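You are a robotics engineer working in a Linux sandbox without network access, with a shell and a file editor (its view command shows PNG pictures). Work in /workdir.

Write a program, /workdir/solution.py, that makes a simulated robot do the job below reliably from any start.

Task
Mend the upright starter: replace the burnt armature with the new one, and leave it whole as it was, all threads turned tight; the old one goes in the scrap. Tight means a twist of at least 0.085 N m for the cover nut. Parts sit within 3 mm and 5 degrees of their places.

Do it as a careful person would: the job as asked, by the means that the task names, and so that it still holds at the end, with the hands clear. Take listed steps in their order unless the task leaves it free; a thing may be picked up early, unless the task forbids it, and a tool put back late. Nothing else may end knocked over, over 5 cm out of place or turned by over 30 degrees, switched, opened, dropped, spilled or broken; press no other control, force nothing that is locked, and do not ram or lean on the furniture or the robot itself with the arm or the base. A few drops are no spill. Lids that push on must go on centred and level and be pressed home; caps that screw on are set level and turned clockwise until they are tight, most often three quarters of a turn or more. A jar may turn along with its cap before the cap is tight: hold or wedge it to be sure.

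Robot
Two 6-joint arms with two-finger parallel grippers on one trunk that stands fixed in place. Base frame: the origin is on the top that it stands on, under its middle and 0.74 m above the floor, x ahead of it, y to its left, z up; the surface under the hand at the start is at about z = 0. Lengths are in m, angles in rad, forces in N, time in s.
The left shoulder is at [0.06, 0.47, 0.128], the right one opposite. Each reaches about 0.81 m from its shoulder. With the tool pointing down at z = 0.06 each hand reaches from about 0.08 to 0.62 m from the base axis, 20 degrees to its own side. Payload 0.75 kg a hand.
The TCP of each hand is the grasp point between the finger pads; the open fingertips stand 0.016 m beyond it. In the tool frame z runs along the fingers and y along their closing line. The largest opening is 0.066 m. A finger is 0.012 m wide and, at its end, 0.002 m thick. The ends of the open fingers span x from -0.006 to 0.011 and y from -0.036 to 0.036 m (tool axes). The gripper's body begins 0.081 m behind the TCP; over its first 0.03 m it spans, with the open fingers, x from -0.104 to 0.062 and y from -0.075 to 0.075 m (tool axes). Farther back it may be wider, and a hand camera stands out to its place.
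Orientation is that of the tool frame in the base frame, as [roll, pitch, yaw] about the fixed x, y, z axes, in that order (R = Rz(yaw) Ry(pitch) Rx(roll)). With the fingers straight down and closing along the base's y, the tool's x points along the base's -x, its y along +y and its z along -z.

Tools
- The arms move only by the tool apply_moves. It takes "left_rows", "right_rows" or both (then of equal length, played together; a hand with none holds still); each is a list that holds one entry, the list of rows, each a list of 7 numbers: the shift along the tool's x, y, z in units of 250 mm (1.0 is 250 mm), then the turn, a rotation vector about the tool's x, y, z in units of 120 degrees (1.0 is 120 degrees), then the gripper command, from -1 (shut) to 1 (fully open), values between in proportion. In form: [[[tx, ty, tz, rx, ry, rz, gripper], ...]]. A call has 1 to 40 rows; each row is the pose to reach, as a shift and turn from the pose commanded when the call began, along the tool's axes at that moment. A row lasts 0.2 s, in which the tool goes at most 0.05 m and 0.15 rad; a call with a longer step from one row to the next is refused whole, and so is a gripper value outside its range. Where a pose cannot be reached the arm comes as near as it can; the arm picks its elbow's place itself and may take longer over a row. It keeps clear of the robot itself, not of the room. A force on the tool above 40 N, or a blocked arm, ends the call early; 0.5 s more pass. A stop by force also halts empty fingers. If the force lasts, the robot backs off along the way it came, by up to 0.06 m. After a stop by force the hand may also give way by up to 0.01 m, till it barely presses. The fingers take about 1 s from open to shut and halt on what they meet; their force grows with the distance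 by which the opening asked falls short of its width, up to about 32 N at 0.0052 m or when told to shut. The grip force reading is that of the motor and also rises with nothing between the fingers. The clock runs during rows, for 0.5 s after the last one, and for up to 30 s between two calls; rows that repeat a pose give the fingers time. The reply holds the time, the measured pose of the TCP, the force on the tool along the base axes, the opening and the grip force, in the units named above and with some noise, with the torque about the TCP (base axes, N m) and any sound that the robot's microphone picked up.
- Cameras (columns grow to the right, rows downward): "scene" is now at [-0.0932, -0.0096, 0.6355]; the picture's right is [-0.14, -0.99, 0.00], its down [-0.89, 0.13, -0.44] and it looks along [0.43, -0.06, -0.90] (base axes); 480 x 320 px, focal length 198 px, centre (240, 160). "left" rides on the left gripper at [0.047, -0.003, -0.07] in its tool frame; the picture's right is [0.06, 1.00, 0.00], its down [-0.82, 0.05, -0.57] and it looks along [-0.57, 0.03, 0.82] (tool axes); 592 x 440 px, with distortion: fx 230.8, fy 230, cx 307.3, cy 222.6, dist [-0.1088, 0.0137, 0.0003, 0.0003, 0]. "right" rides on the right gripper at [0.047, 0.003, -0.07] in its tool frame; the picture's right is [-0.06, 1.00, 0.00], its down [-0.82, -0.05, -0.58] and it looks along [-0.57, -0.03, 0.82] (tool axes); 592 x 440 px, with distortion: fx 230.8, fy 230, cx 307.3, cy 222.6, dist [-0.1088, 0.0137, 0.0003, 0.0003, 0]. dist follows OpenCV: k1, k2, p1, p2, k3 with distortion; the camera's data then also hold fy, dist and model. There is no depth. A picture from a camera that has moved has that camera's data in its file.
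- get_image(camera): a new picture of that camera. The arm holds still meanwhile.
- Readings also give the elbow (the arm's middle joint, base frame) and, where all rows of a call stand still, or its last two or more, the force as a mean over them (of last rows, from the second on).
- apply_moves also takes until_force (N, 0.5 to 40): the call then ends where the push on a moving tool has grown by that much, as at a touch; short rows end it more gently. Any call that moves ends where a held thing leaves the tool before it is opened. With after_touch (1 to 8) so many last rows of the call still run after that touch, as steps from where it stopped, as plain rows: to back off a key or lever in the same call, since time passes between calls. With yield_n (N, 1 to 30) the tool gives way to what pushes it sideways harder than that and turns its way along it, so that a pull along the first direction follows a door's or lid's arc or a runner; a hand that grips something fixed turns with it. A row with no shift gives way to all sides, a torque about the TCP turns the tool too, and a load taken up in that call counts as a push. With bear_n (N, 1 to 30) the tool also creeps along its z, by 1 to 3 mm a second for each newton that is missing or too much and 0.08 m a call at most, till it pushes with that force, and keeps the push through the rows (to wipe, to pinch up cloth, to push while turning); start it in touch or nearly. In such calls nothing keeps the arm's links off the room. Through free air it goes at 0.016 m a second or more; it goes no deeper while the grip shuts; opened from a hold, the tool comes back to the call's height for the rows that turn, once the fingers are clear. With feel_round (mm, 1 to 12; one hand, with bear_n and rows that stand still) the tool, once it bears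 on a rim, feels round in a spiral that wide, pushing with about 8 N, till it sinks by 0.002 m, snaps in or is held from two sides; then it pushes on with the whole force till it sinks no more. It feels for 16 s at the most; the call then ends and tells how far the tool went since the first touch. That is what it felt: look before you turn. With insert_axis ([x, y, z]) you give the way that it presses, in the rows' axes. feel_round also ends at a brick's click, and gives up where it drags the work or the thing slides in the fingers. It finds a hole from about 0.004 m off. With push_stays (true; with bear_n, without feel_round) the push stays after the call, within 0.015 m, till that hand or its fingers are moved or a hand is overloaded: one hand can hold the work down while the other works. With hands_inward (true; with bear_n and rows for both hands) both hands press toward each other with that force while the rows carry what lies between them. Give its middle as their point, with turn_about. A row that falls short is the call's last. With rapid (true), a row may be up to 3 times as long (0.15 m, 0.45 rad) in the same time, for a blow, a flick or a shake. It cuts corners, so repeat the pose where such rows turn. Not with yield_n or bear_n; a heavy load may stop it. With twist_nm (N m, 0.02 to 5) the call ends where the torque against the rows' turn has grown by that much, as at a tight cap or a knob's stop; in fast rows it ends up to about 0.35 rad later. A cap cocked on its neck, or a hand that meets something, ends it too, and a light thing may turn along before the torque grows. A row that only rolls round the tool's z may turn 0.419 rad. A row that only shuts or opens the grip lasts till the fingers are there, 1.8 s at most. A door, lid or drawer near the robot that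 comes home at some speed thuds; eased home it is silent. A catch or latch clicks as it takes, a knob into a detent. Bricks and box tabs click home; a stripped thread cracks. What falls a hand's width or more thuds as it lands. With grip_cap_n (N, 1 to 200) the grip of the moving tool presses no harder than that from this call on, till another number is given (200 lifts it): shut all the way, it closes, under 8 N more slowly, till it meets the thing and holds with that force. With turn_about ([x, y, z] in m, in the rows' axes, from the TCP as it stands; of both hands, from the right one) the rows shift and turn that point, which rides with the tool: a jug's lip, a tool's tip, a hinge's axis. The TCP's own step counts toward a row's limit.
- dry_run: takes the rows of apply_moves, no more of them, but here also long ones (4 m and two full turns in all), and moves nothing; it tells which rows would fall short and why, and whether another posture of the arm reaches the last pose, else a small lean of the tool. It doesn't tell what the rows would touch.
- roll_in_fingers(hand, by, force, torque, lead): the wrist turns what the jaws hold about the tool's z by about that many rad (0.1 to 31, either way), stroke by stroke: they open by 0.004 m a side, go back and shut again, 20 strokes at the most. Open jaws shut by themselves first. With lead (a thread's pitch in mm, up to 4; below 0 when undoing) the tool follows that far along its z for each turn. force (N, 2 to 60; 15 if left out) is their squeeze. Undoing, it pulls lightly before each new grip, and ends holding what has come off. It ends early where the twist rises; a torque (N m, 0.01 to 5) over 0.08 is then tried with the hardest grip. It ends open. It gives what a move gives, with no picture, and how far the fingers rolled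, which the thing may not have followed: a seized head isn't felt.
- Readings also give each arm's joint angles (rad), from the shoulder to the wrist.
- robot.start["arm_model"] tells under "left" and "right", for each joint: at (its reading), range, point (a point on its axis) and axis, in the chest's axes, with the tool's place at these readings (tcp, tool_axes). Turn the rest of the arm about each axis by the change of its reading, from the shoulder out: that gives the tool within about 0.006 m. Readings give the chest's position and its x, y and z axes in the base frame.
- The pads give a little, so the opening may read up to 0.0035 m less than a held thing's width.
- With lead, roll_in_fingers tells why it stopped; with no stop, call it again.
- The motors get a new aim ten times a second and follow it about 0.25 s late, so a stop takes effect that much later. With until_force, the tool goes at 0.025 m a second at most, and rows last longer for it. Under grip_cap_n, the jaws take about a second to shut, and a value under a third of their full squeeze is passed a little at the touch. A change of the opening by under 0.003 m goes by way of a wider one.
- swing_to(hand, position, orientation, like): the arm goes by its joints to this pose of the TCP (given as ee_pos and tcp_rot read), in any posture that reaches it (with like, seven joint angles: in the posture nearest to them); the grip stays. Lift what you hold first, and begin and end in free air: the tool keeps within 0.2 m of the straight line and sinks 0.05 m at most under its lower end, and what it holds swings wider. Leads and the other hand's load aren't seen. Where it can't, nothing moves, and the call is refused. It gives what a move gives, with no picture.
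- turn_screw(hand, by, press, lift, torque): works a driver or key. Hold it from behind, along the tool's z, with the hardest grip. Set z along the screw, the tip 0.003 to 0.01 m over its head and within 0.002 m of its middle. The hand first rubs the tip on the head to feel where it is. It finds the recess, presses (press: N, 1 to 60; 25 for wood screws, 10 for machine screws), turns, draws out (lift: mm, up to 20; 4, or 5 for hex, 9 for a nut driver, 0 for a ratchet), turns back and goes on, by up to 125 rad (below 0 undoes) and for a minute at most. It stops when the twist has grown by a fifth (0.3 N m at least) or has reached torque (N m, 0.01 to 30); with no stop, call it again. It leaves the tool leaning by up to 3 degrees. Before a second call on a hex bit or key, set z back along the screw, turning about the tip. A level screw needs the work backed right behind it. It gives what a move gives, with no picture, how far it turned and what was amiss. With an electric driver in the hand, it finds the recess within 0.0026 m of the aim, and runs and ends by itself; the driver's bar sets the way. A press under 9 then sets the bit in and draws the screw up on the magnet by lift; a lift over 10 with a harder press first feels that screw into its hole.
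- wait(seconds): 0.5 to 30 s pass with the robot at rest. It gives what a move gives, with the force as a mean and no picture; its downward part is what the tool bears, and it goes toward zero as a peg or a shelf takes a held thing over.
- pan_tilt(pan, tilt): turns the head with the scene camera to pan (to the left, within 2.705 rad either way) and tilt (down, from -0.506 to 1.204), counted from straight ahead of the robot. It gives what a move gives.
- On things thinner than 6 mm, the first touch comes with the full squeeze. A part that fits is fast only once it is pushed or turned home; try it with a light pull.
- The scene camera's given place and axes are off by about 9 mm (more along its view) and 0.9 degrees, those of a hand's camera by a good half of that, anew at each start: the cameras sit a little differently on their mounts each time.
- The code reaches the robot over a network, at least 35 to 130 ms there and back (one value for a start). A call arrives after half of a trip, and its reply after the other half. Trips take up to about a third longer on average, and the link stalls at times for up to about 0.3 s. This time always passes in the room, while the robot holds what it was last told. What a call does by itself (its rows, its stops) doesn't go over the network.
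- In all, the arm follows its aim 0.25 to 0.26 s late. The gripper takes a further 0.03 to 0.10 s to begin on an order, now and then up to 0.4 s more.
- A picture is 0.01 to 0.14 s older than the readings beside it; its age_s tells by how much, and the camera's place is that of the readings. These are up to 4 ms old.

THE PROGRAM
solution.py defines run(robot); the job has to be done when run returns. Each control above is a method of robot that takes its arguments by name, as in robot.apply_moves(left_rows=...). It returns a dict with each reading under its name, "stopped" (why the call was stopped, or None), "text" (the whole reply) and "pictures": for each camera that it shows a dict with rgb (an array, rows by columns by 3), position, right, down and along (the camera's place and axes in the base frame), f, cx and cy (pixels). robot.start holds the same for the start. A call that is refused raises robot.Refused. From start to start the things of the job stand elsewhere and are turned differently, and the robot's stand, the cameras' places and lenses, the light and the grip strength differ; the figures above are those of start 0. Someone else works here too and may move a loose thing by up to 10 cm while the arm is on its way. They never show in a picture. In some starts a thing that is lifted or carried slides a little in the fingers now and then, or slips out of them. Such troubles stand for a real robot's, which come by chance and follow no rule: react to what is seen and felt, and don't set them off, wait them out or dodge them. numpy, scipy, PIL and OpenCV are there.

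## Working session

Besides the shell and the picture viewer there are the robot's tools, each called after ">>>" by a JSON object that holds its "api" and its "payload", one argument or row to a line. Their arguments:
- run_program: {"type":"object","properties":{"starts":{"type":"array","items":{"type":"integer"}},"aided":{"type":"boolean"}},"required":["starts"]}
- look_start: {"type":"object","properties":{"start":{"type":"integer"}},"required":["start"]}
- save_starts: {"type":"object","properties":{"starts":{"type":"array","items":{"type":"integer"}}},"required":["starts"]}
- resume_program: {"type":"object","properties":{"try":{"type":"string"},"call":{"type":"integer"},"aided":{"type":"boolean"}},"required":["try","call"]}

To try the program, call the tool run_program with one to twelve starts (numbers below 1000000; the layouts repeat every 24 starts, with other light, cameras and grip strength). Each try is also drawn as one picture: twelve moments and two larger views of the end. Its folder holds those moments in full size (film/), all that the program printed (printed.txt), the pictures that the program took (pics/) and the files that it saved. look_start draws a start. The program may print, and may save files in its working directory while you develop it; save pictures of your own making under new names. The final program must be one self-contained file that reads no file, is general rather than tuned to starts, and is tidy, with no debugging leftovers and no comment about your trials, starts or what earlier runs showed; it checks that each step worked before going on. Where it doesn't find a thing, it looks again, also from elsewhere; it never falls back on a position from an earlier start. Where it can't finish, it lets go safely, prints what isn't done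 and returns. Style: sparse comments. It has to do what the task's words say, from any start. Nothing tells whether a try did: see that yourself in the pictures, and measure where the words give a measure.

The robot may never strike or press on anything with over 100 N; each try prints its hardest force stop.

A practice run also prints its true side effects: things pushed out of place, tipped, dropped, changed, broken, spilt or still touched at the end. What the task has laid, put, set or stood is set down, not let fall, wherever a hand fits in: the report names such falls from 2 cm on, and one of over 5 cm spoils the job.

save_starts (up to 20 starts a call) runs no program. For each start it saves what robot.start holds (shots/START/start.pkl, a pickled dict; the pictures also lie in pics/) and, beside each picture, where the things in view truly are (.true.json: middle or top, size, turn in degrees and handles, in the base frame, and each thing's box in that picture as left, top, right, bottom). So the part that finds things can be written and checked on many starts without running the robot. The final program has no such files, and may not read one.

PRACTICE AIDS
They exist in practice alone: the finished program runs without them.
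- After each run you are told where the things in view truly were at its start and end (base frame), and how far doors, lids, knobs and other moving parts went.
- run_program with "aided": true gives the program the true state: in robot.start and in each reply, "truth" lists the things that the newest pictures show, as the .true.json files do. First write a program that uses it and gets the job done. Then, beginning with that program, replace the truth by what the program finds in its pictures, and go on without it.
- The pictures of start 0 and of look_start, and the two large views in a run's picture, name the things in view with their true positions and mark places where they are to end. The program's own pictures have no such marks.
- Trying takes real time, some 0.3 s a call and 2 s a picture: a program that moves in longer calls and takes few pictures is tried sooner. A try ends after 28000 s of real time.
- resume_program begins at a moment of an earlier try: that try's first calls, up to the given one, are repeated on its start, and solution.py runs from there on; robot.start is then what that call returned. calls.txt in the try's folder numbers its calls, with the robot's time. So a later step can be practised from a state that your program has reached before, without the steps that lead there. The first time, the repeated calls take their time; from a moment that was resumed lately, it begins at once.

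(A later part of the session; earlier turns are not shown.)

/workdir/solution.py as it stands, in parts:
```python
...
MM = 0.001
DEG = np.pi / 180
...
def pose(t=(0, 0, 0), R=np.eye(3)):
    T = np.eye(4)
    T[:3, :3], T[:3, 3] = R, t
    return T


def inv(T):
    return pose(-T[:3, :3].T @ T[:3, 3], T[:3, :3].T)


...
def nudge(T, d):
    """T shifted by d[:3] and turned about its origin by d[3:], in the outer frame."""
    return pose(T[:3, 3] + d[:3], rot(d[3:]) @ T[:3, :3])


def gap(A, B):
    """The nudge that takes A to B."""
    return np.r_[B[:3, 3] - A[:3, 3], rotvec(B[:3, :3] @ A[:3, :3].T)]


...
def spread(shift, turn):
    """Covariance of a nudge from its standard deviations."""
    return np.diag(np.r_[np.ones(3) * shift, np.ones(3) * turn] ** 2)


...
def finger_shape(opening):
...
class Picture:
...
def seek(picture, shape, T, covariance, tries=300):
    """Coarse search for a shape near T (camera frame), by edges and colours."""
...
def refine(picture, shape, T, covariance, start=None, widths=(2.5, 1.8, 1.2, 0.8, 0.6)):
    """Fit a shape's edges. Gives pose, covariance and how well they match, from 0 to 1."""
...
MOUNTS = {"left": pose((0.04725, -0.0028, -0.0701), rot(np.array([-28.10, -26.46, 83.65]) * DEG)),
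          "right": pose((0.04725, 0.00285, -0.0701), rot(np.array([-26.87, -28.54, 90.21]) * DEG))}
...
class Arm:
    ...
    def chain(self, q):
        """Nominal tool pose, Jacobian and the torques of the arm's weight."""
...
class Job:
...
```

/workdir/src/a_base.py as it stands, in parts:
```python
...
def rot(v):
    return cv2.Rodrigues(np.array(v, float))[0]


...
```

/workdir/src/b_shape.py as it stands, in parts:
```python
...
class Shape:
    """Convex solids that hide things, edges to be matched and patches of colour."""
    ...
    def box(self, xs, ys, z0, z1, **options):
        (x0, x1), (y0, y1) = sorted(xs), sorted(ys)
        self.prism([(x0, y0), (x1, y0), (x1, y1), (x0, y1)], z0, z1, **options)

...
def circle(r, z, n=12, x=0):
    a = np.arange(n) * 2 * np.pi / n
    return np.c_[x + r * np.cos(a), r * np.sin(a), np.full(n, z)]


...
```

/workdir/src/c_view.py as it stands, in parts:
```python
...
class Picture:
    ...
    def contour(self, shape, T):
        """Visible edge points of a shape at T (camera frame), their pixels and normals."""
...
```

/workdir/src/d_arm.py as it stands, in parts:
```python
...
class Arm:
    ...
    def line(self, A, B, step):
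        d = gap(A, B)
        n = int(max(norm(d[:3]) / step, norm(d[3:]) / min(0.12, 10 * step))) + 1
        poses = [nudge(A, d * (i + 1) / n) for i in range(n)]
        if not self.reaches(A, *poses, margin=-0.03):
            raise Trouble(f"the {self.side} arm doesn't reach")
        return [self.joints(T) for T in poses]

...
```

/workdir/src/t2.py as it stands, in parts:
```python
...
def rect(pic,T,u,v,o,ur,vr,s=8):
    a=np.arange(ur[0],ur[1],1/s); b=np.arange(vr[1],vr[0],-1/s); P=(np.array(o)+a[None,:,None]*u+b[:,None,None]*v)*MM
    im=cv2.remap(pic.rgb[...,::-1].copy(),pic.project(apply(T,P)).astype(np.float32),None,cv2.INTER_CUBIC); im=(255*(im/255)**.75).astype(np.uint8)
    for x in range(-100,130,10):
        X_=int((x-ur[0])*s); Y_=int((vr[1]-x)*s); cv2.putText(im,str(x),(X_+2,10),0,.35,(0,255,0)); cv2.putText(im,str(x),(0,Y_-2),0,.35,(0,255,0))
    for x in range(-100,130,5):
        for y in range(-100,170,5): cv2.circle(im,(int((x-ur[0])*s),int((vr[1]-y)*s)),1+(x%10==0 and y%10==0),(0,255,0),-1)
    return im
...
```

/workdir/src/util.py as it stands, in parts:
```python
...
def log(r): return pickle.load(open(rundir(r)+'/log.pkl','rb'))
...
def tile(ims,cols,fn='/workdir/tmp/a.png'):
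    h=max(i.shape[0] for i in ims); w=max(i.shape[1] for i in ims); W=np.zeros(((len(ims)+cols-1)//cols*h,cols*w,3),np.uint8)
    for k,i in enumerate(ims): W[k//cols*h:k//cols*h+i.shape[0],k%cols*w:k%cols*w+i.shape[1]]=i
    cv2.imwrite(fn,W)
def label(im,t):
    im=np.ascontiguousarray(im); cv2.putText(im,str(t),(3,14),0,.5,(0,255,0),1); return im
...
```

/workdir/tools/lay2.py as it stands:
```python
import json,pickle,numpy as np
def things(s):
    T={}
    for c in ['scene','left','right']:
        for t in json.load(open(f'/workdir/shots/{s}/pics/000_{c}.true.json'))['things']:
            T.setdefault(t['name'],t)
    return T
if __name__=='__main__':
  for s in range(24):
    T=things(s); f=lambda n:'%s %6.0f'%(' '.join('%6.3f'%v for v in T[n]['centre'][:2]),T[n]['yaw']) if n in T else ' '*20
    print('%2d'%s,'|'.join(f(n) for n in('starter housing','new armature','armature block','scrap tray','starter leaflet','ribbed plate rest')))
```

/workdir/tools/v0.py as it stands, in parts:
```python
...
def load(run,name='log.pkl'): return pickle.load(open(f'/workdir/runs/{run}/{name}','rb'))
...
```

View /workdir/tmp/a.png

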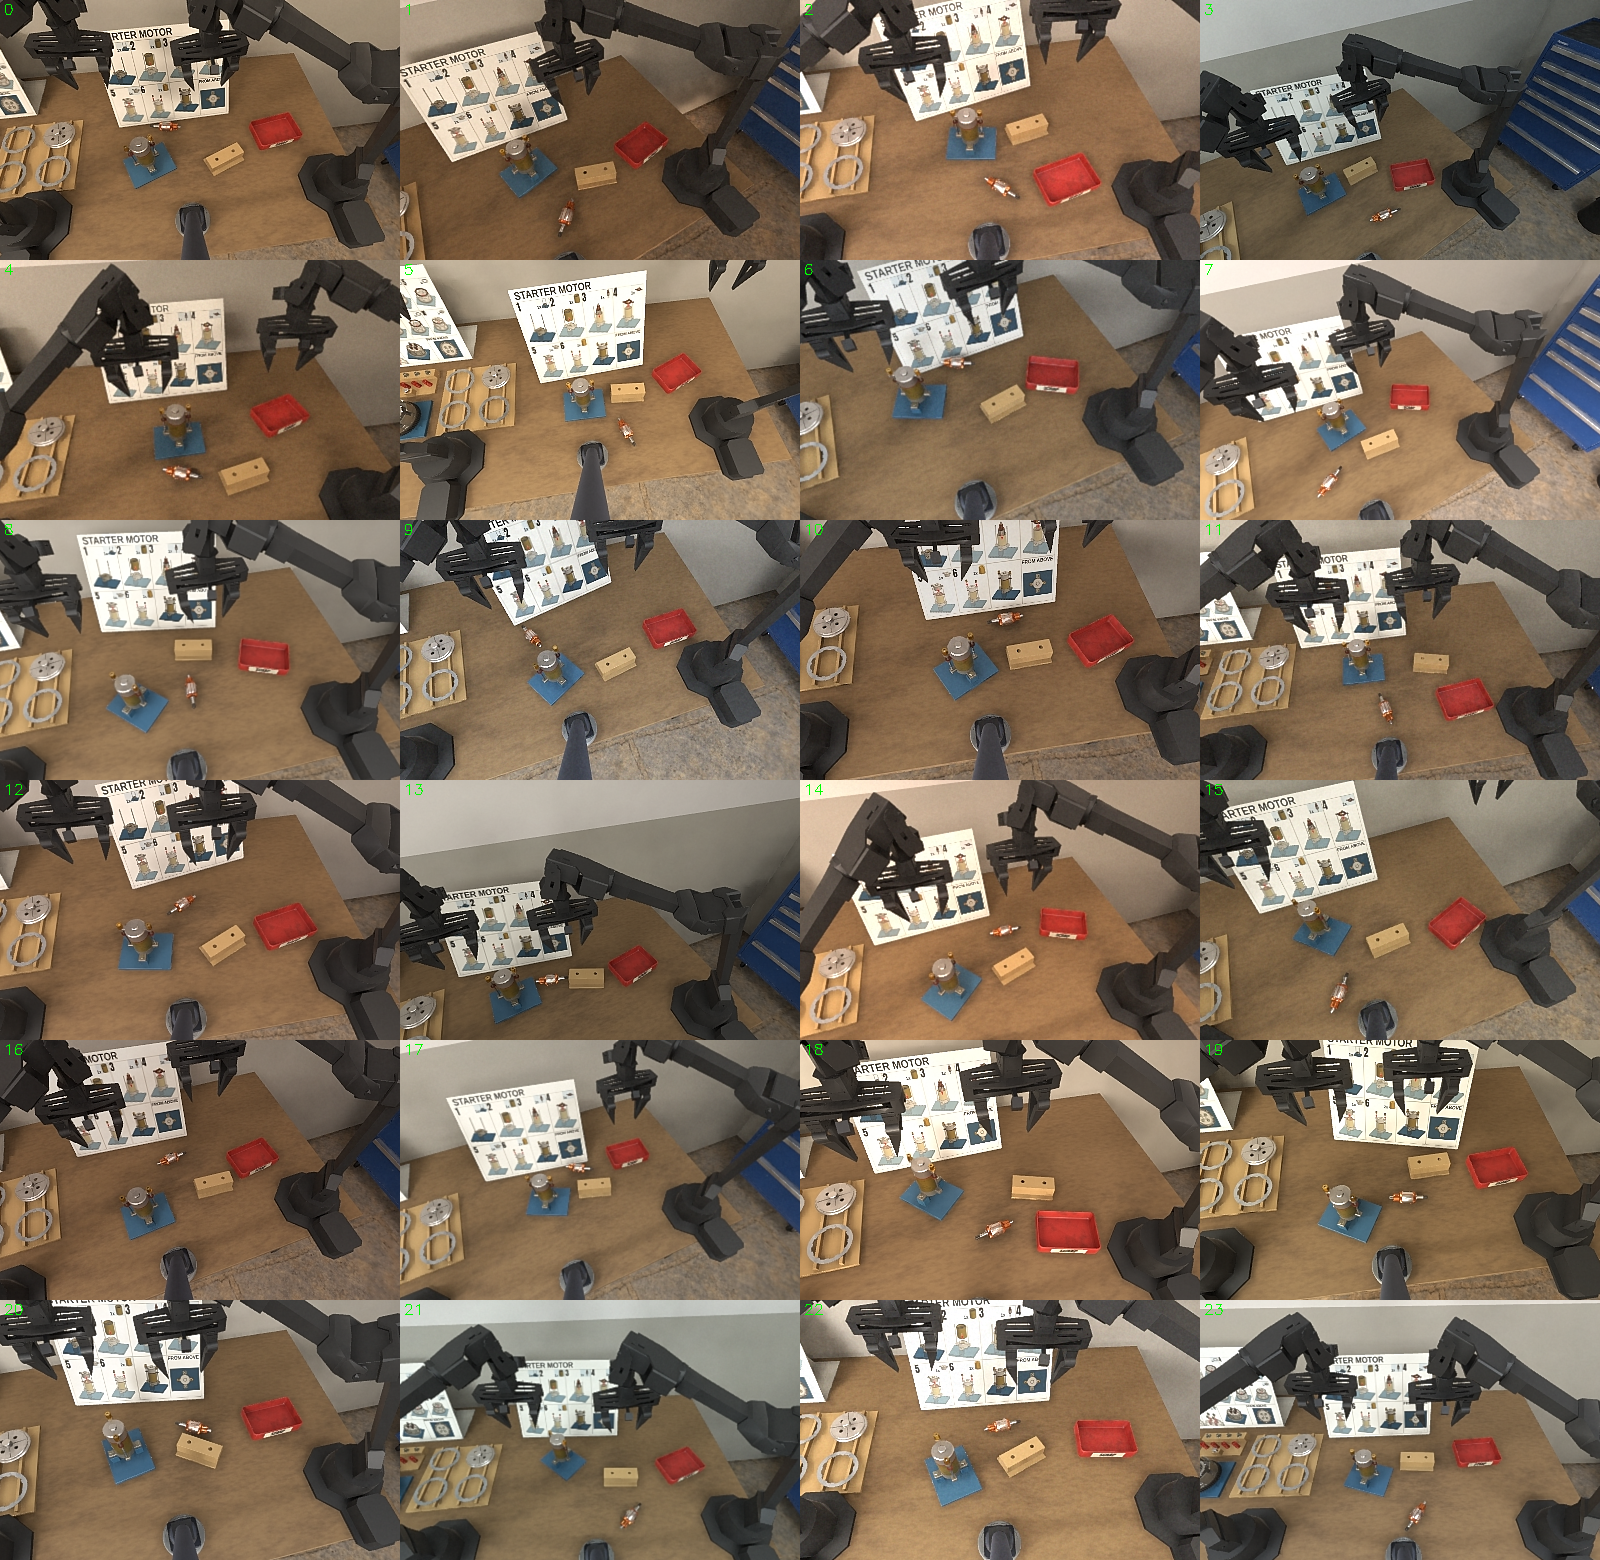

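```bash
cd /workdir; ls -la --time-style=full-iso runs/005*/ | grep -E "printed|calls|log|runs" ; ls -la --time-style=full-iso runs/005*/pics | head -40; tail -5 runs/005_start1/calls.txt; python - <<'E'
import pickle
s=pickle.load(open('/workdir/shots/0/start.pkl','rb')); print([k for k in s]); print({k:v for k,v in s['pictures']['scene'].items() if k!='rgb'}); print(s['text'] if 'text' in s else '')
E
```

```text
runs/005_start1/:
-rw-r--r--  1 agent agent     1794 1970-01-01 00:00:00.000000000 +0000 calls.txt
-rw-r--r--  1 agent agent 30325645 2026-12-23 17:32:06.593037636 +0000 log.pkl
-rw-r--r--  1 agent agent     1507 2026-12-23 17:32:06.557037638 +0000 printed.txt
runs/005_start19/:
-rw-r--r--  1 agent agent     1723 1970-01-01 00:00:00.000000000 +0000 calls.txt
-rw-r--r--  1 agent agent 30326382 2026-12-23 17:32:01.313037873 +0000 log.pkl
-rw-r--r--  1 agent agent     1516 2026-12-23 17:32:01.277037875 +0000 printed.txt
runs/005_start3/:
-rw-r--r--  1 agent agent     1802 1970-01-01 00:00:00.000000000 +0000 calls.txt
-rw-r--r--  1 agent agent 30324942 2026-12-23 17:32:17.557037144 +0000 log.pkl
-rw-r--r--  1 agent agent     1516 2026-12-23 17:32:17.521037145 +0000 printed.txt
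runs/005_start6/:
-rw-r--r--  1 agent agent     1729 1970-01-01 00:00:00.000000000 +0000 calls.txt
-rw-r--r--  1 agent agent 30327348 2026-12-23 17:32:00.521037909 +0000 log.pkl
-rw-r--r--  1 agent agent     1516 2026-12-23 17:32:00.437037913 +0000 printed.txt
runs/005_start1/pics:
total 13472
drwxr-xr-x 2 agent agent   4096 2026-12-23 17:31:56.467586700 +0000 .
drwxr-xr-x 4 agent agent   4096 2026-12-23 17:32:17.225037159 +0000 ..
-rw-r--r-- 1 agent agent    274 1970-01-01 00:00:00.000000000 +0000 000_left.json
-rw-r--r-- 1 agent agent 396872 1970-01-01 00:00:00.000000000 +0000 000_left.png
-rw-r--r-- 1 agent agent    277 1970-01-01 00:00:00.000000000 +0000 000_right.json
-rw-r--r-- 1 agent agent 304894 1970-01-01 00:00:00.000000000 +0000 000_right.png
-rw-r--r-- 1 agent agent    197 1970-01-01 00:00:00.000000000 +0000 000_scene.json
-rw-r--r-- 1 agent agent 262780 1970-01-01 00:00:00.000000000 +0000 000_scene.png
-rw-r--r-- 1 agent agent    279 1970-01-01 00:00:00.000000000 +0000 008_left.json
-rw-r--r-- 1 agent agent 393015 1970-01-01 00:00:00.000000000 +0000 008_left.png
-rw-r--r-- 1 agent agent    278 1970-01-01 00:00:00.000000000 +0000 010_left.json
-rw-r--r-- 1 agent agent 388035 1970-01-01 00:00:00.000000000 +0000 010_left.png
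-rw-r--r-- 1 agent agent    281 1970-01-01 00:00:00.000000000 +0000 013_left.json
-rw-r--r-- 1 agent agent 383183 1970-01-01 00:00:00.000000000 +0000 013_left.png
-rw-r--r-- 1 agent agent    278 1970-01-01 00:00:00.000000000 +0000 015_left.json
-rw-r--r-- 1 agent agent 383267 1970-01-01 00:00:00.000000000 +0000 015_left.png
-rw-r--r-- 1 agent agent    279 1970-01-01 00:00:00.000000000 +0000 018_left.json
-rw-r--r-- 1 agent agent 375513 1970-01-01 00:00:00.000000000 +0000 018_left.png
-rw-r--r-- 1 agent agent    280 1970-01-01 00:00:00.000000000 +0000 020_left.json
-rw-r--r-- 1 agent agent 375524 1970-01-01 00:00:00.000000000 +0000 020_left.png
-rw-r--r-- 1 agent agent    279 1970-01-01 00:00:00.000000000 +0000 023_left.json
-rw-r--r-- 1 agent agent 381046 1970-01-01 00:00:00.000000000 +0000 023_left.png
-rw-r--r-- 1 agent agent    280 1970-01-01 00:00:00.000000000 +0000 025_left.json
-rw-r--r-- 1 agent agent 383598 1970-01-01 00:00:00.000000000 +0000 025_left.png
-rw-r--r-- 1 agent agent    276 1970-01-01 00:00:00.000000000 +0000 028_left.json
-rw-r--r-- 1 agent agent 378206 1970-01-01 00:00:00.000000000 +0000 028_left.png
-rw-r--r-- 1 agent agent    276 1970-01-01 00:00:00.000000000 +0000 030_left.json
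-rw-r--r-- 1 agent agent 375054 1970-01-01 00:00:00.000000000 +0000 030_left.png
-rw-r--r-- 1 agent agent    275 1970-01-01 00:00:00.000000000 +0000 032_left.json
-rw-r--r-- 1 agent agent 377853 1970-01-01 00:00:00.000000000 +0000 032_left.png
-rw-r--r-- 1 agent agent    279 1970-01-01 00:00:00.000000000 +0000 036_left.json
-rw-r--r-- 1 agent agent 384627 1970-01-01 00:00:00.000000000 +0000 036_left.png
-rw-r--r-- 1 agent agent    278 1970-01-01 00:00:00.000000000 +0000 038_left.json
-rw-r--r-- 1 agent agent 385317 1970-01-01 00:00:00.000000000 +0000 038_left.png
-rw-r--r-- 1 agent agent    279 1970-01-01 00:00:00.000000000 +0000 041_left.json
-rw-r--r-- 1 agent agent 386141 1970-01-01 00:00:00.000000000 +0000 041_left.png
-rw-r--r-- 1 agent agent    281 1970-01-01 00:00:00.000000000 +0000 043_left.json
-rw-r--r-- 1 agent agent 379776 1970-01-01 00:00:00.000000000 +0000 043_left.png
80 151.5 s apply_moves
81 151.6 s get_image
82 152.5 s swing_to
83 160.7 s apply_moves
84 162.7 s apply_moves
['stopped', 'text', 't', 'left_ee_pos', 'left_tcp_rot', 'left_ft_force', 'left_torque', 'left_opening', 'left_finger_force', 'left_joint angles', 'left_elbow', 'right_ee_pos', 'right_tcp_rot', 'right_ft_force', 'right_torque', 'right_opening', 'right_finger_force', 'right_joint angles', 'right_elbow', 'chest position', 'chest axes', 'head pan, tilt', 'pictures', 'arm_model']
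{'position': array([-0.0932, -0.0096,  0.6355]), 'right': array([-0.1415, -0.9899,  0.    ]), 'down': array([-0.8904,  0.1273, -0.437 ]), 'along': array([ 0.4326, -0.0618, -0.8994]), 'f': 198.4, 'cx': 240.0, 'cy': 160.0, 'age_s': 0.029}
t: 0.0
left_ee_pos: [0.2997, 0.1885, 0.2848]
left_tcp_rot: [3.126, -0.012, 3.139]
left_ft_force: [-0.1, 0.9, 0.7]
left_torque: [0.02, 0.03, 0.01]
left_opening: 0.0661
left_finger_force: 0.1
left_joint angles: [0.866, 0.07, 0.0, 1.295, 0.0, 1.798, 0.86]
left_elbow: [0.1119, 0.4091, 0.423]
right_ee_pos: [0.2748, -0.088, 0.2835]
right_tcp_rot: [-3.123, -0.012, -3.133]
right_ft_force: [-0.8, -0.8, 0.7]
right_torque: [-0.04, 0.01, -0.05]
right_opening: 0.0661
right_finger_force: 0.0
right_joint angles: [1.058, 0.346, 0.0, 0.909, 0.002, 1.909, 1.051]
right_elbow: [0.1371, -0.3331, 0.3902]
chest position: [-0.0, 0.0, 0.1279]
chest axes: [[1.0, 0.0004, 0.0], [-0.0004, 1.0, 0.0], [0.0, 0.0, 1.0]]
head pan, tilt: [-0.143, 1.119]
```

```bash
cd /workdir; python - <<'E'
import sys; sys.path.insert(0,'src')
from util import *
ims=[]
for s,c in((5,'right'),(3,'right'),(14,'right'),(18,'right'),(8,'right'),(11,'left')):
    ims.append(label(cv2.imread(f'/workdir/shots/{s}/pics/000_{c}.png')[::-1,::-1],s))
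tile(ims,3)
E
```

```text
(no output)
```

View /workdir/tmp/a.png

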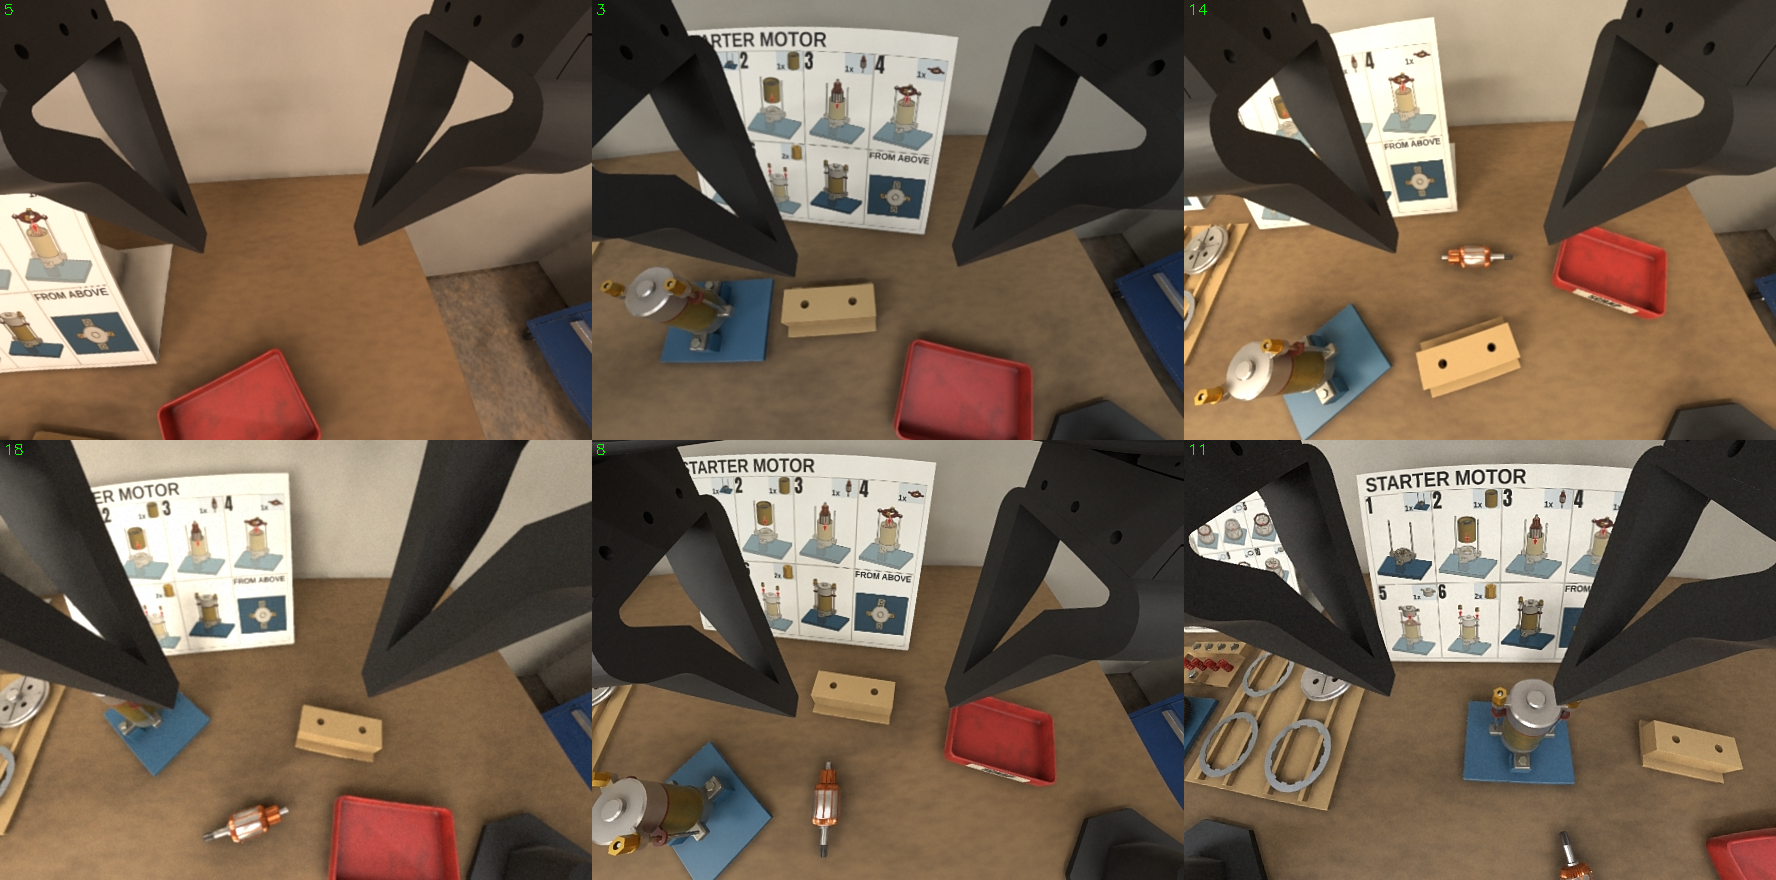

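```bash
cd /workdir; python - <<'E'
import pickle,sys
sys.path.insert(0,'/workdir')
from solution import *
for k in range(24):
    s=pickle.load(open(f'/workdir/shots/{k}/start.pkl','rb')); out=[]
    for side in('left','right'):
        T=pose(s[side+'_ee_pos'],Rotation.from_euler('xyz',s[side+'_tcp_rot']).as_matrix()); p=Picture(s['pictures'][side])
        d=gap(MOUNTS[side],inv(T)@p.camera); out.append('%s %s f %s c %s %s'%(d[:3]*1e3,d[3:]/DEG,p.f,p.centre,p.size))
    p=Picture(s['pictures']['scene'])
    print(k,*out,p.f[0],p.camera[:3,3],s['head pan, tilt'],p.dist.any())
E
```

```text
0 [-0.71  0.49 -0.69] [ 0.01 -0.06  0.  ] f [230.8 230. ] c [307.3 222.6] [592 440] [0.25 0.26 0.5 ] [ 0.02 -0.13  0.03] f [230.8 230. ] c [307.3 222.6] [592 440] 198.4 [-0.09 -0.01  0.64] [-0.143, 1.119] False
1 [ 0.49  0.65 -0.61] [-0.06  0.01  0.03] f [230.8 230. ] c [307.3 222.6] [592 440] [0.06 0.31 0.51] [-0.01  0.05  0.09] f [230.8 230. ] c [307.3 222.6] [592 440] 225.6 [-0.09 -0.04  0.64] [-0.506, 1.014] False
2 [-0.66 -0.12 -0.5 ] [-0.08  0.05 -0.03] f [230.8 230. ] c [307.3 222.6] [592 440] [-0.23  0.13  0.7 ] [-0.06  0.03 -0.01] f [230.8 230. ] c [307.3 222.6] [592 440] 243.4 [-0.09 -0.01  0.64] [-0.166, 1.077] False
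3 [ 0.92  0.61 -0.43] [-0.02 -0.07 -0.05] f [230.8 230. ] c [307.3 222.6] [592 440] [ 0.21 -0.17  0.71] [-0.04 -0.04  0.01] f [230.8 230. ] c [307.3 222.6] [592 440] 189.2 [-0.09 -0.04  0.65] [-0.571, 0.93] False
4 [-0.15  0.78 -0.79] [-0.04  0.04 -0.05] f [230.8 230. ] c [307.3 222.6] [592 440] [0.37 0.04 0.21] [-0.09 -0.08 -0.11] f [230.8 230. ] c [307.3 222.6] [592 440] 243.0 [-0.08 -0.01  0.65] [-0.152, 0.913] False
5 [ 0.44 -0.32 -0.51] [-0.    0.01 -0.03] f [230.8 230. ] c [307.3 222.6] [592 440] [-0.13 -0.03  0.77] [ 0.02  0.02 -0.01] f [230.8 230. ] c [307.3 222.6] [592 440] 180.0 [-0.1  -0.01  0.63] [-0.14, 1.201] False
6 [-1.27  0.24 -0.61] [0.05 0.04 0.01] f [230.8 230. ] c [307.3 222.6] [592 440] [ 0.12 -0.13  0.21] [-0.03 -0.03  0.03] f [230.8 230. ] c [307.3 222.6] [592 440] 240.9 [-0.1  -0.03  0.64] [-0.398, 1.1] False
7 [ 0.66  0.51 -0.34] [ 0.01 -0.06 -0.01] f [230.8 230. ] c [307.3 222.6] [592 440] [-0.04 -0.04  0.52] [-0.   -0.01 -0.03] f [230.8 230. ] c [307.3 222.6] [592 440] 190.8 [-0.09 -0.03  0.64] [-0.468, 0.988] False
8 [ 0.34  0.72 -0.48] [-0.01  0.06  0.02] f [230.8 230. ] c [307.3 222.6] [592 440] [1.34 0.14 1.11] [-0.04  0.06  0.03] f [230.8 230. ] c [307.3 222.6] [592 440] 225.8 [-0.09 -0.02  0.64] [-0.23, 1.068] False
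9 [-0.02 -0.53 -0.83] [ 0.04 -0.02 -0.06] f [230.8 230. ] c [307.3 222.6] [592 440] [-0.03 -0.01  0.31] [-0.06  0.02  0.02] f [230.8 230. ] c [307.3 222.6] [592 440] 209.0 [-0.1  -0.02  0.63] [-0.318, 1.187] False
10 [ 0.78 -0.7  -0.82] [-0.    0.02 -0.02] f [230.8 230. ] c [307.3 222.6] [592 440] [-0.02  0.03  0.31] [-0.    0.09 -0.02] f [230.8 230. ] c [307.3 222.6] [592 440] 243.3 [-0.1  -0.01  0.63] [-0.15, 1.192] False
11 [ 0.84 -0.31 -1.09] [-0.04  0.03 -0.08] f [230.8 230. ] c [307.3 222.6] [592 440] [-0.05  0.03  0.7 ] [-0.04 -0.04 -0.03] f [230.8 230. ] c [307.3 222.6] [592 440] 199.4 [-0.09 -0.01  0.64] [-0.152, 1.054] False
12 [ 0.93 -0.23 -0.6 ] [0.04 0.07 0.02] f [230.8 230. ] c [307.3 222.6] [592 440] [0.22 0.34 0.3 ] [-0.1   0.1   0.04] f [230.8 230. ] c [307.3 222.6] [592 440] 229.1 [-0.09 -0.01  0.64] [-0.157, 1.11] False
13 [ 0.33 -0.66 -0.7 ] [0.05 0.03 0.03] f [230.8 230. ] c [307.3 222.6] [592 440] [0.26 0.19 0.49] [0.07 0.06 0.1 ] f [230.8 230. ] c [307.3 222.6] [592 440] 209.1 [-0.08 -0.04  0.66] [-0.426, 0.819] False
14 [ 0.43  0.53 -0.68] [ 0.16 -0.01 -0.12] f [230.8 230. ] c [307.3 222.6] [592 440] [ 0.   -0.21  0.56] [ 0.08 -0.02 -0.12] f [230.8 230. ] c [307.3 222.6] [592 440] 220.1 [-0.08 -0.02  0.65] [-0.278, 0.944] False
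15 [ 0.63 -0.07 -0.49] [ 0.01  0.02 -0.01] f [230.8 230. ] c [307.3 222.6] [592 440] [ 0.08 -0.17  0.69] [-0.03  0.01 -0.02] f [230.8 230. ] c [307.3 222.6] [592 440] 223.5 [-0.1  -0.03  0.64] [-0.374, 1.107] False
16 [-0.62 -0.57 -0.73] [ 0.05  0.04 -0.21] f [230.8 230. ] c [307.3 222.6] [592 440] [ 0.01 -0.07  0.6 ] [ 0.04 -0.05 -0.14] f [230.8 230. ] c [307.3 222.6] [592 440] 210.1 [-0.1  -0.02  0.64] [-0.354, 1.112] False
17 [-0.45 -0.64 -0.73] [ 0.08 -0.02 -0.08] f [230.8 230. ] c [307.3 222.6] [592 440] [ 0.16 -0.12  0.52] [ 0.1  -0.11 -0.03] f [230.8 230. ] c [307.3 222.6] [592 440] 195.6 [-0.09 -0.03  0.64] [-0.417, 1.059] False
18 [ 0.61 -0.23 -0.68] [0.11 0.14 0.08] f [230.8 230. ] c [307.3 222.6] [592 440] [0.21 0.18 0.67] [0.04 0.07 0.03] f [230.8 230. ] c [307.3 222.6] [592 440] 247.0 [-0.08 -0.02  0.64] [-0.232, 0.993] False
19 [-0.22 -0.63 -0.31] [ 0.1  -0.08 -0.07] f [230.8 230. ] c [307.3 222.6] [592 440] [-0.12  0.22  0.45] [ 0.07 -0.1  -0.03] f [230.8 230. ] c [307.3 222.6] [592 440] 231.6 [-0.09 -0.01  0.63] [-0.108, 1.127] False
20 [-4.54  0.3   4.64] [ 0.1   0.1  -0.03] f [230.8 230. ] c [307.3 222.6] [592 440] [0.11 0.23 0.41] [0.09 0.09 0.05] f [230.8 230. ] c [307.3 222.6] [592 440] 236.7 [-0.09 -0.02  0.64] [-0.236, 1.1] False
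21 [ 1.03 -0.21 -0.48] [-0.09  0.03 -0.12] f [230.8 230. ] c [307.3 222.6] [592 440] [ 0.12 -0.02  0.61] [-0.03  0.08 -0.06] f [230.8 230. ] c [307.3 222.6] [592 440] 190.3 [-0.08 -0.01  0.65] [-0.099, 0.972] False
22 [-0.61  0.08 -0.5 ] [0.12 0.1  0.06] f [230.8 230. ] c [307.3 222.6] [592 440] [-0.01  0.03  0.45] [0.05 0.07 0.05] f [230.8 230. ] c [307.3 222.6] [592 440] 240.7 [-0.09 -0.    0.64] [-0.045, 1.091] False
23 [-0.86  0.19 -0.8 ] [-0.09  0.06 -0.09] f [230.8 230. ] c [307.3 222.6] [592 440] [-0.15  0.08  0.39] [-0.13  0.02 -0.02] f [230.8 230. ] c [307.3 222.6] [592 440] 198.3 [-0.08 -0.    0.64] [-0.017, 0.997] False
```

```bash
cd /workdir/src; cat > t3.py <<'E'
from util import *
from solution import *
import time
R=[]
for k in range(24):
    s=pickle.load(open(f'/workdir/shots/{k}/start.pkl','rb')); out=[]
    for side in('left','right'):
        p=Picture(s['pictures'][side]); T=inv(MOUNTS[side]); sh=finger_shape(s[side+'_opening'])
        # prior: camera nudged about its own origin
        H=np.zeros((6,6))
        for i in range(6):
            d=np.zeros(6); d[i]=1e-5; H[:,i]=gap(T,inv(nudge(MOUNTS[side],d)))/1e-5
        S=H@spread(6*MM,.6*DEG)@H.T
        F,C,share=refine(p,sh,T,S,seek(p,sh,T,S*2)); d=gap(MOUNTS[side],inv(F)); 
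        out.append('%.2f %s %s'%(share,MOUNTS[side][:3,:3].T@d[:3]*1e3,d[3:]/DEG)); R.append(np.r_[MOUNTS[side][:3,:3].T@d[:3]*1e3,d[3:]/DEG])
    print(k,*out)
print(np.mean(R,0),np.std(R,0))
L=log('011'); rb=type('R',(),{})(); rb.start=[e for e in L if e[0]=='call'][0][4]; job=Job(rb); A=job.arms[0]
for e in L:
    if e[0]=='move' and 262<=e[1]<=285: 
        J=A.chain(e[8])[1]; print(e[1],'short',(e[4]-e[8])*1e3,'way',e[5],'Jz',J[2],'bias',e[10][:,0]*1e3)
E
python t3.py
```

```text
0 0.96 [ 4.2  -3.52  6.43] [ 0.08 -0.25  0.02] 0.97 [ 1.77 -0.37 -0.52] [ 0.29 -0.47  0.19]
1 0.96 [ 1.44  1.48 -0.37] [-0.53 -0.02  0.04] 0.91 [3.14 3.19 9.63] [-0.07  0.67  0.11]
2 0.98 [-2.99 -1.67  3.87] [ 0.2  -0.09 -0.19] 0.98 [-1.33  2.27 -2.7 ] [ 0.64 -0.29  0.01]
3 0.95 [-1.85  5.83  7.5 ] [0.03 0.23 0.09] 0.96 [0.33 4.3  1.64] [-0.02  0.05  0.57]
4 0.98 [ 0.42 -0.58 -6.29] [-0.41  0.21 -0.18] 0.98 [-1.46  1.89  7.64] [0.07 0.21 0.34]
5 0.97 [-1.85  0.07 -9.42] [-0.13  0.01 -0.26] 0.97 [-1.28 -4.22 -3.57] [ 0.15 -0.13 -0.14]
6 0.96 [ 1.69 -6.27 -7.81] [-0.32  0.06 -0.61] 0.93 [2.77 0.4  6.35] [-0.47  0.45  0.21]
7 0.98 [ 0.81 -1.32 -1.54] [-0.52  0.25 -0.06] 0.96 [ 2.45  1.12 -3.87] [-0.04  0.13  0.04]
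8 0.99 [-6.04 -0.03  4.67] [-0.03 -0.03 -0.44] 0.95 [-0.95  5.88 -3.65] [0.29 0.   0.24]
9 0.97 [-5.63  5.08 -0.35] [-0.01  0.2  -0.54] 0.98 [ 7.75  2.5  -9.06] [-0.36 -0.18  0.18]
10 0.99 [-5.95  0.84 -0.7 ] [ 0.26 -0.13 -0.45] 0.96 [ 1.66 -6.92  3.07] [ 0.39 -0.17  0.02]
11 0.93 [ 0.45 -0.5   3.83] [-0.86  0.09 -0.26] 0.96 [ 3.28 -0.62 12.09] [ 0.38 -0.15  0.29]
12 0.95 [-2.85 -5.29  9.05] [-0.35  0.11  0.02] 0.98 [-0.16 -4.53 -1.6 ] [0.15 0.03 0.56]
13 0.95 [-0.36 -1.75 -0.39] [-0.28 -0.37 -0.78] 0.91 [ 0.04  2.84 -5.54] [ 0.01 -0.23  0.02]
14 0.88 [ 1.91 -0.45 -6.66] [ 0.03 -0.15 -0.71] 0.97 [ 1.52 -4.08 -4.75] [ 0.   -0.06 -0.18]
15 0.96 [-5.65 -1.81 -5.69] [-0.62 -0.19 -0.61] 0.98 [2.62 1.83 3.61] [ 0.67  0.38 -0.24]
16 0.97 [ 0.66 -2.56  5.17] [ 0.12 -0.34 -0.19] 0.99 [ 1.54 -2.06  0.65] [-0.41 -0.18  0.13]
17 0.97 [-0.1  -1.42  3.02] [-0.31  0.44  0.06] 0.97 [1.23 3.92 9.58] [ 0.63  0.1  -0.05]
18 0.97 [3.23 0.09 3.98] [-0.01  0.2   0.57] 0.94 [-4.76 -1.96 17.17] [-0.27  0.24  0.35]
19 0.97 [-0.21  0.36  8.22] [-0.22  0.03 -0.65] 0.96 [-4.21 -1.2   1.8 ] [0.33 0.31 0.39]
20 0.95 [ -0.38  -5.86 -12.12] [ 0.27 -0.06 -0.11] 0.97 [1.05 2.08 6.78] [ 0.41  0.12 -0.06]
21 0.98 [ 1.79  0.33 -2.51] [-0.25  0.01 -0.24] 0.96 [-6.41  3.35  2.08] [-0.41  0.27  0.68]
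22 0.99 [-1.74 -4.15  7.17] [-0.55  0.15  0.43] 0.98 [-2.1  -4.93 -8.09] [ 0.24 -0.08 -0.02]
23 0.92 [-4.67 -3.23  8.36] [-0.54 -0.03 -0.47] 0.99 [-0.41  1.83 -0.45] [0.23 0.06 0.37]
[-0.32 -0.41  1.16 -0.04  0.03 -0.03] [2.99 3.16 6.27 0.35 0.23 0.35]
262 short [ 0.88  4.31 -5.29  1.74  3.71  0.65] way [ 0.  1.  1. -1. -1.  1.] Jz [-0.   -0.38 -0.3   0.   -0.01 -0.  ] bias [  0.81 -16.22  -5.05  -0.59  -6.03   0.51]
263 short [-0.15  0.01  0.06  0.16 10.34 -0.47] way [ 0.  0.  0.  1. -1.  0.] Jz [-0.   -0.39 -0.3   0.   -0.01 -0.  ] bias [  0.81 -13.77  -7.28   0.56  -4.7    0.88]
264 short [ 0.07 -0.2  -0.05  1.8  -0.47  0.61] way [0. 0. 0. 0. 1. 0.] Jz [-0.   -0.38 -0.3   0.   -0.01  0.  ] bias [  0.81 -13.77  -7.28   0.64  -0.37   0.88]
267 short [ 0.05 -5.45 -6.94 -0.05  0.28 -0.26] way [ 0. -1. -1.  0.  1.  0.] Jz [-0.   -0.38 -0.3   0.   -0.01  0.  ] bias [  0.81 -13.77  -7.28   0.64  -0.58   0.88]
268 short [-1.08 -6.72 -7.83  0.57 -1.84  0.46] way [ 0. -1. -1.  0.  1.  0.] Jz [-0.   -0.38 -0.3   0.   -0.01  0.  ] bias [  0.81 -13.77  -7.28   0.64  -0.58   0.88]
269 short [ 2.46 -9.09 -6.82  2.2   0.44 -0.44] way [-1. -1. -1.  1.  1.  0.] Jz [-0.   -0.38 -0.31  0.   -0.01  0.  ] bias [  0.81 -13.77  -7.28   0.64  -0.58   0.88]
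271 short [ 2.61 -5.41 -6.83 -1.07  3.65 -3.63] way [-1.  1. -1.  1.  1. -1.] Jz [-0.   -0.43 -0.3   0.   -0.01  0.  ] bias [  0.81 -13.77  -7.28   0.64  -0.58   0.88]
273 short [-0.46 -3.96 -1.21  0.05  1.72  5.52] way [ 1. -1. -1.  0.  1.  1.] Jz [-0.   -0.43 -0.3   0.   -0.01  0.  ] bias [  2.19 -16.03 -10.05  -0.12   0.67  -0.98]
275 short [ 0.45 -3.14 -1.9   0.36 -3.49 -0.2 ] way [-1. -1.  1.  0. -1.  1.] Jz [-0.   -0.38 -0.31  0.   -0.01 -0.  ] bias [  1.97 -18.31 -10.84  -0.12   1.89   1.39]
276 short [ 0.8  -2.12 -2.25  1.39  0.79 -0.36] way [ 0.  1.  1.  0. -1.  0.] Jz [-0.   -0.38 -0.31  0.   -0.01  0.  ] bias [  2.26 -19.33 -11.46  -0.12   0.09   1.25]
277 short [-3.85 -2.8  -0.12  0.83  2.04  0.15] way [ 1.  1.  1.  1. -1. -1.] Jz [-0.   -0.38 -0.31  0.   -0.01  0.  ] bias [  2.26 -19.33 -11.46  -0.12   0.09   1.25]
278 short [-3.27  2.16 -5.62  1.91  4.69 -0.61] way [-1.  1.  1.  1. -1.  0.] Jz [-0.   -0.38 -0.31  0.   -0.01 -0.  ] bias [  2.26 -19.33 -11.46  -0.12   0.09   1.25]
279 short [-2.42  0.4  -1.9   1.61  4.32 -0.47] way [-1.  1.  1.  1. -1. -1.] Jz [-0.   -0.38 -0.3   0.   -0.01  0.  ] bias [  2.26 -19.33 -11.46  -0.12   0.09   1.25]
280 short [-1.87 16.   12.02  1.28  0.99  0.09] way [-1.  1.  1.  1. -1.  0.] Jz [-0.   -0.39 -0.31  0.   -0.02  0.  ] bias [  2.26 -19.33 -11.46  -0.12   0.09   1.25]
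281 short [-1.37 -0.39 -4.05 -0.3   2.39 -0.23] way [ 0. -1. -1.  0.  1.  0.] Jz [-0.   -0.39 -0.31  0.   -0.01 -0.  ] bias [  2.26 -19.33 -11.46  -0.12   0.09   1.25]
282 short [ 1.21 -1.06 -2.08 -1.22  2.03  2.51] way [-1.  1. -1.  1.  1. -1.] Jz [-0.   -0.39 -0.31  0.   -0.01  0.  ] bias [  2.26 -19.33 -11.46  -0.12   0.09   1.25]
283 short [-2.09  1.52 -5.62 -0.39  6.66  2.53] way [ 1.  1.  1. -1. -1.  1.] Jz [-0.   -0.39 -0.31  0.   -0.01 -0.  ] bias [  2.26 -19.33 -11.46  -0.12   0.09   1.25]
284 short [-0.42 -0.18 -3.4   0.41  2.51  2.35] way [-1.  1.  1. -1. -1.  1.] Jz [-0.   -0.39 -0.31  0.   -0.01  0.  ] bias [  2.26 -19.33 -11.46  -0.12   0.09   1.25]
285 short [ 0.05 -0.56 -2.62  0.18  2.2  -2.32] way [ 0.  1.  1.  0. -1.  1.] Jz [-0.   -0.39 -0.3   0.   -0.01 -0.  ] bias [  2.26 -19.33 -11.46  -0.12   0.09   1.25]
```

```bash
cd /workdir/src; cat > t4.py <<'E'
from t2 import *
sys.path.insert(0,'/workdir/tools')
from lay2 import things
def P(t): return pose((*t['centre'][:2],0),rot(t['yaw']*DEG*Z))
def shot(k,c): 
    s=pickle.load(open(f'/workdir/shots/{k}/start.pkl','rb')); return Picture(s['pictures'][c])
if __name__=='__main__':
  ims=[]
  B=Shape(); B.box((-62,62),(-22,22),5,40,edges='ts',pitch=3); B.box((-62,62),(-36,36),0,5,edges='t',pitch=3)
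  Tr=Shape(); 
  for a,b in (((-74,-55),(74,-55)),((-74,55),(74,55)),((80,-49),(80,49)),((-80,-49),(-80,49))): Tr.line((*a,35),(*b,35),3)
  for k,c,n,sh,z in((14,'right','armature block',B,40),(3,'right','armature block',B,40),(14,'right','armature block',B,4),(8,'right','scrap tray',Tr,35),(3,'right','scrap tray',Tr,4)):
    p=shot(k,c); T=inv(p.camera)@P(things(k)[n]); S=spread(15*MM,3*DEG); F,C,s=refine(p,sh,T,S,seek(p,sh,T,S)); print(s,gap(T,F))
    ims.append(rect(p,F,X,Y,(0,0,z),(-90,90),(-65,65),3.3))
  p=shot(5,'scene'); L=P(things(5).get('starter leaflet',things(0)['starter leaflet']))
  for k in (8,14,4,12):
    p=shot(k,'scene'); L=P(things(k)['starter leaflet']); s=Shape(); 
    for a,b in(((-210,-96.5,0),(210,-96.5,0)),((-210,-96.5,0),(-210,37,265)),((210,-96.5,0),(210,37,265)),((-210,37,265),(210,37,265)),((210,-96.5,0),(210,96.5,0)),((-210,-96.5,0),(-210,96.5,0))): s.line(a,b,10)
    im=cv2.resize(p.rgb[...,::-1],None,fx=2,fy=2,interpolation=cv2.INTER_CUBIC)
    for u,v in p.contour(s,inv(p.camera)@L)[1]: cv2.circle(im,(int(2*u),int(2*v)),1,(255,0,255),-1)
    ims.append(im[:429,160:754])
  tile(ims,3)
E
python t4.py
```

```text
0.9865353746107588 [-0.03  0.02  0.02 -0.05 -0.09 -0.  ]
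0.8288986689884068 [ 0.01 -0.01 -0.    0.04  0.03 -0.02]
0.9865353746107588 [-0.03  0.02  0.02 -0.05 -0.09 -0.  ]
0.8314332497916544 [ 0.01 -0.01  0.02 -0.02  0.02 -0.01]
0.9273447958382235 [ 0.   -0.    0.    0.01  0.01 -0.03]
```

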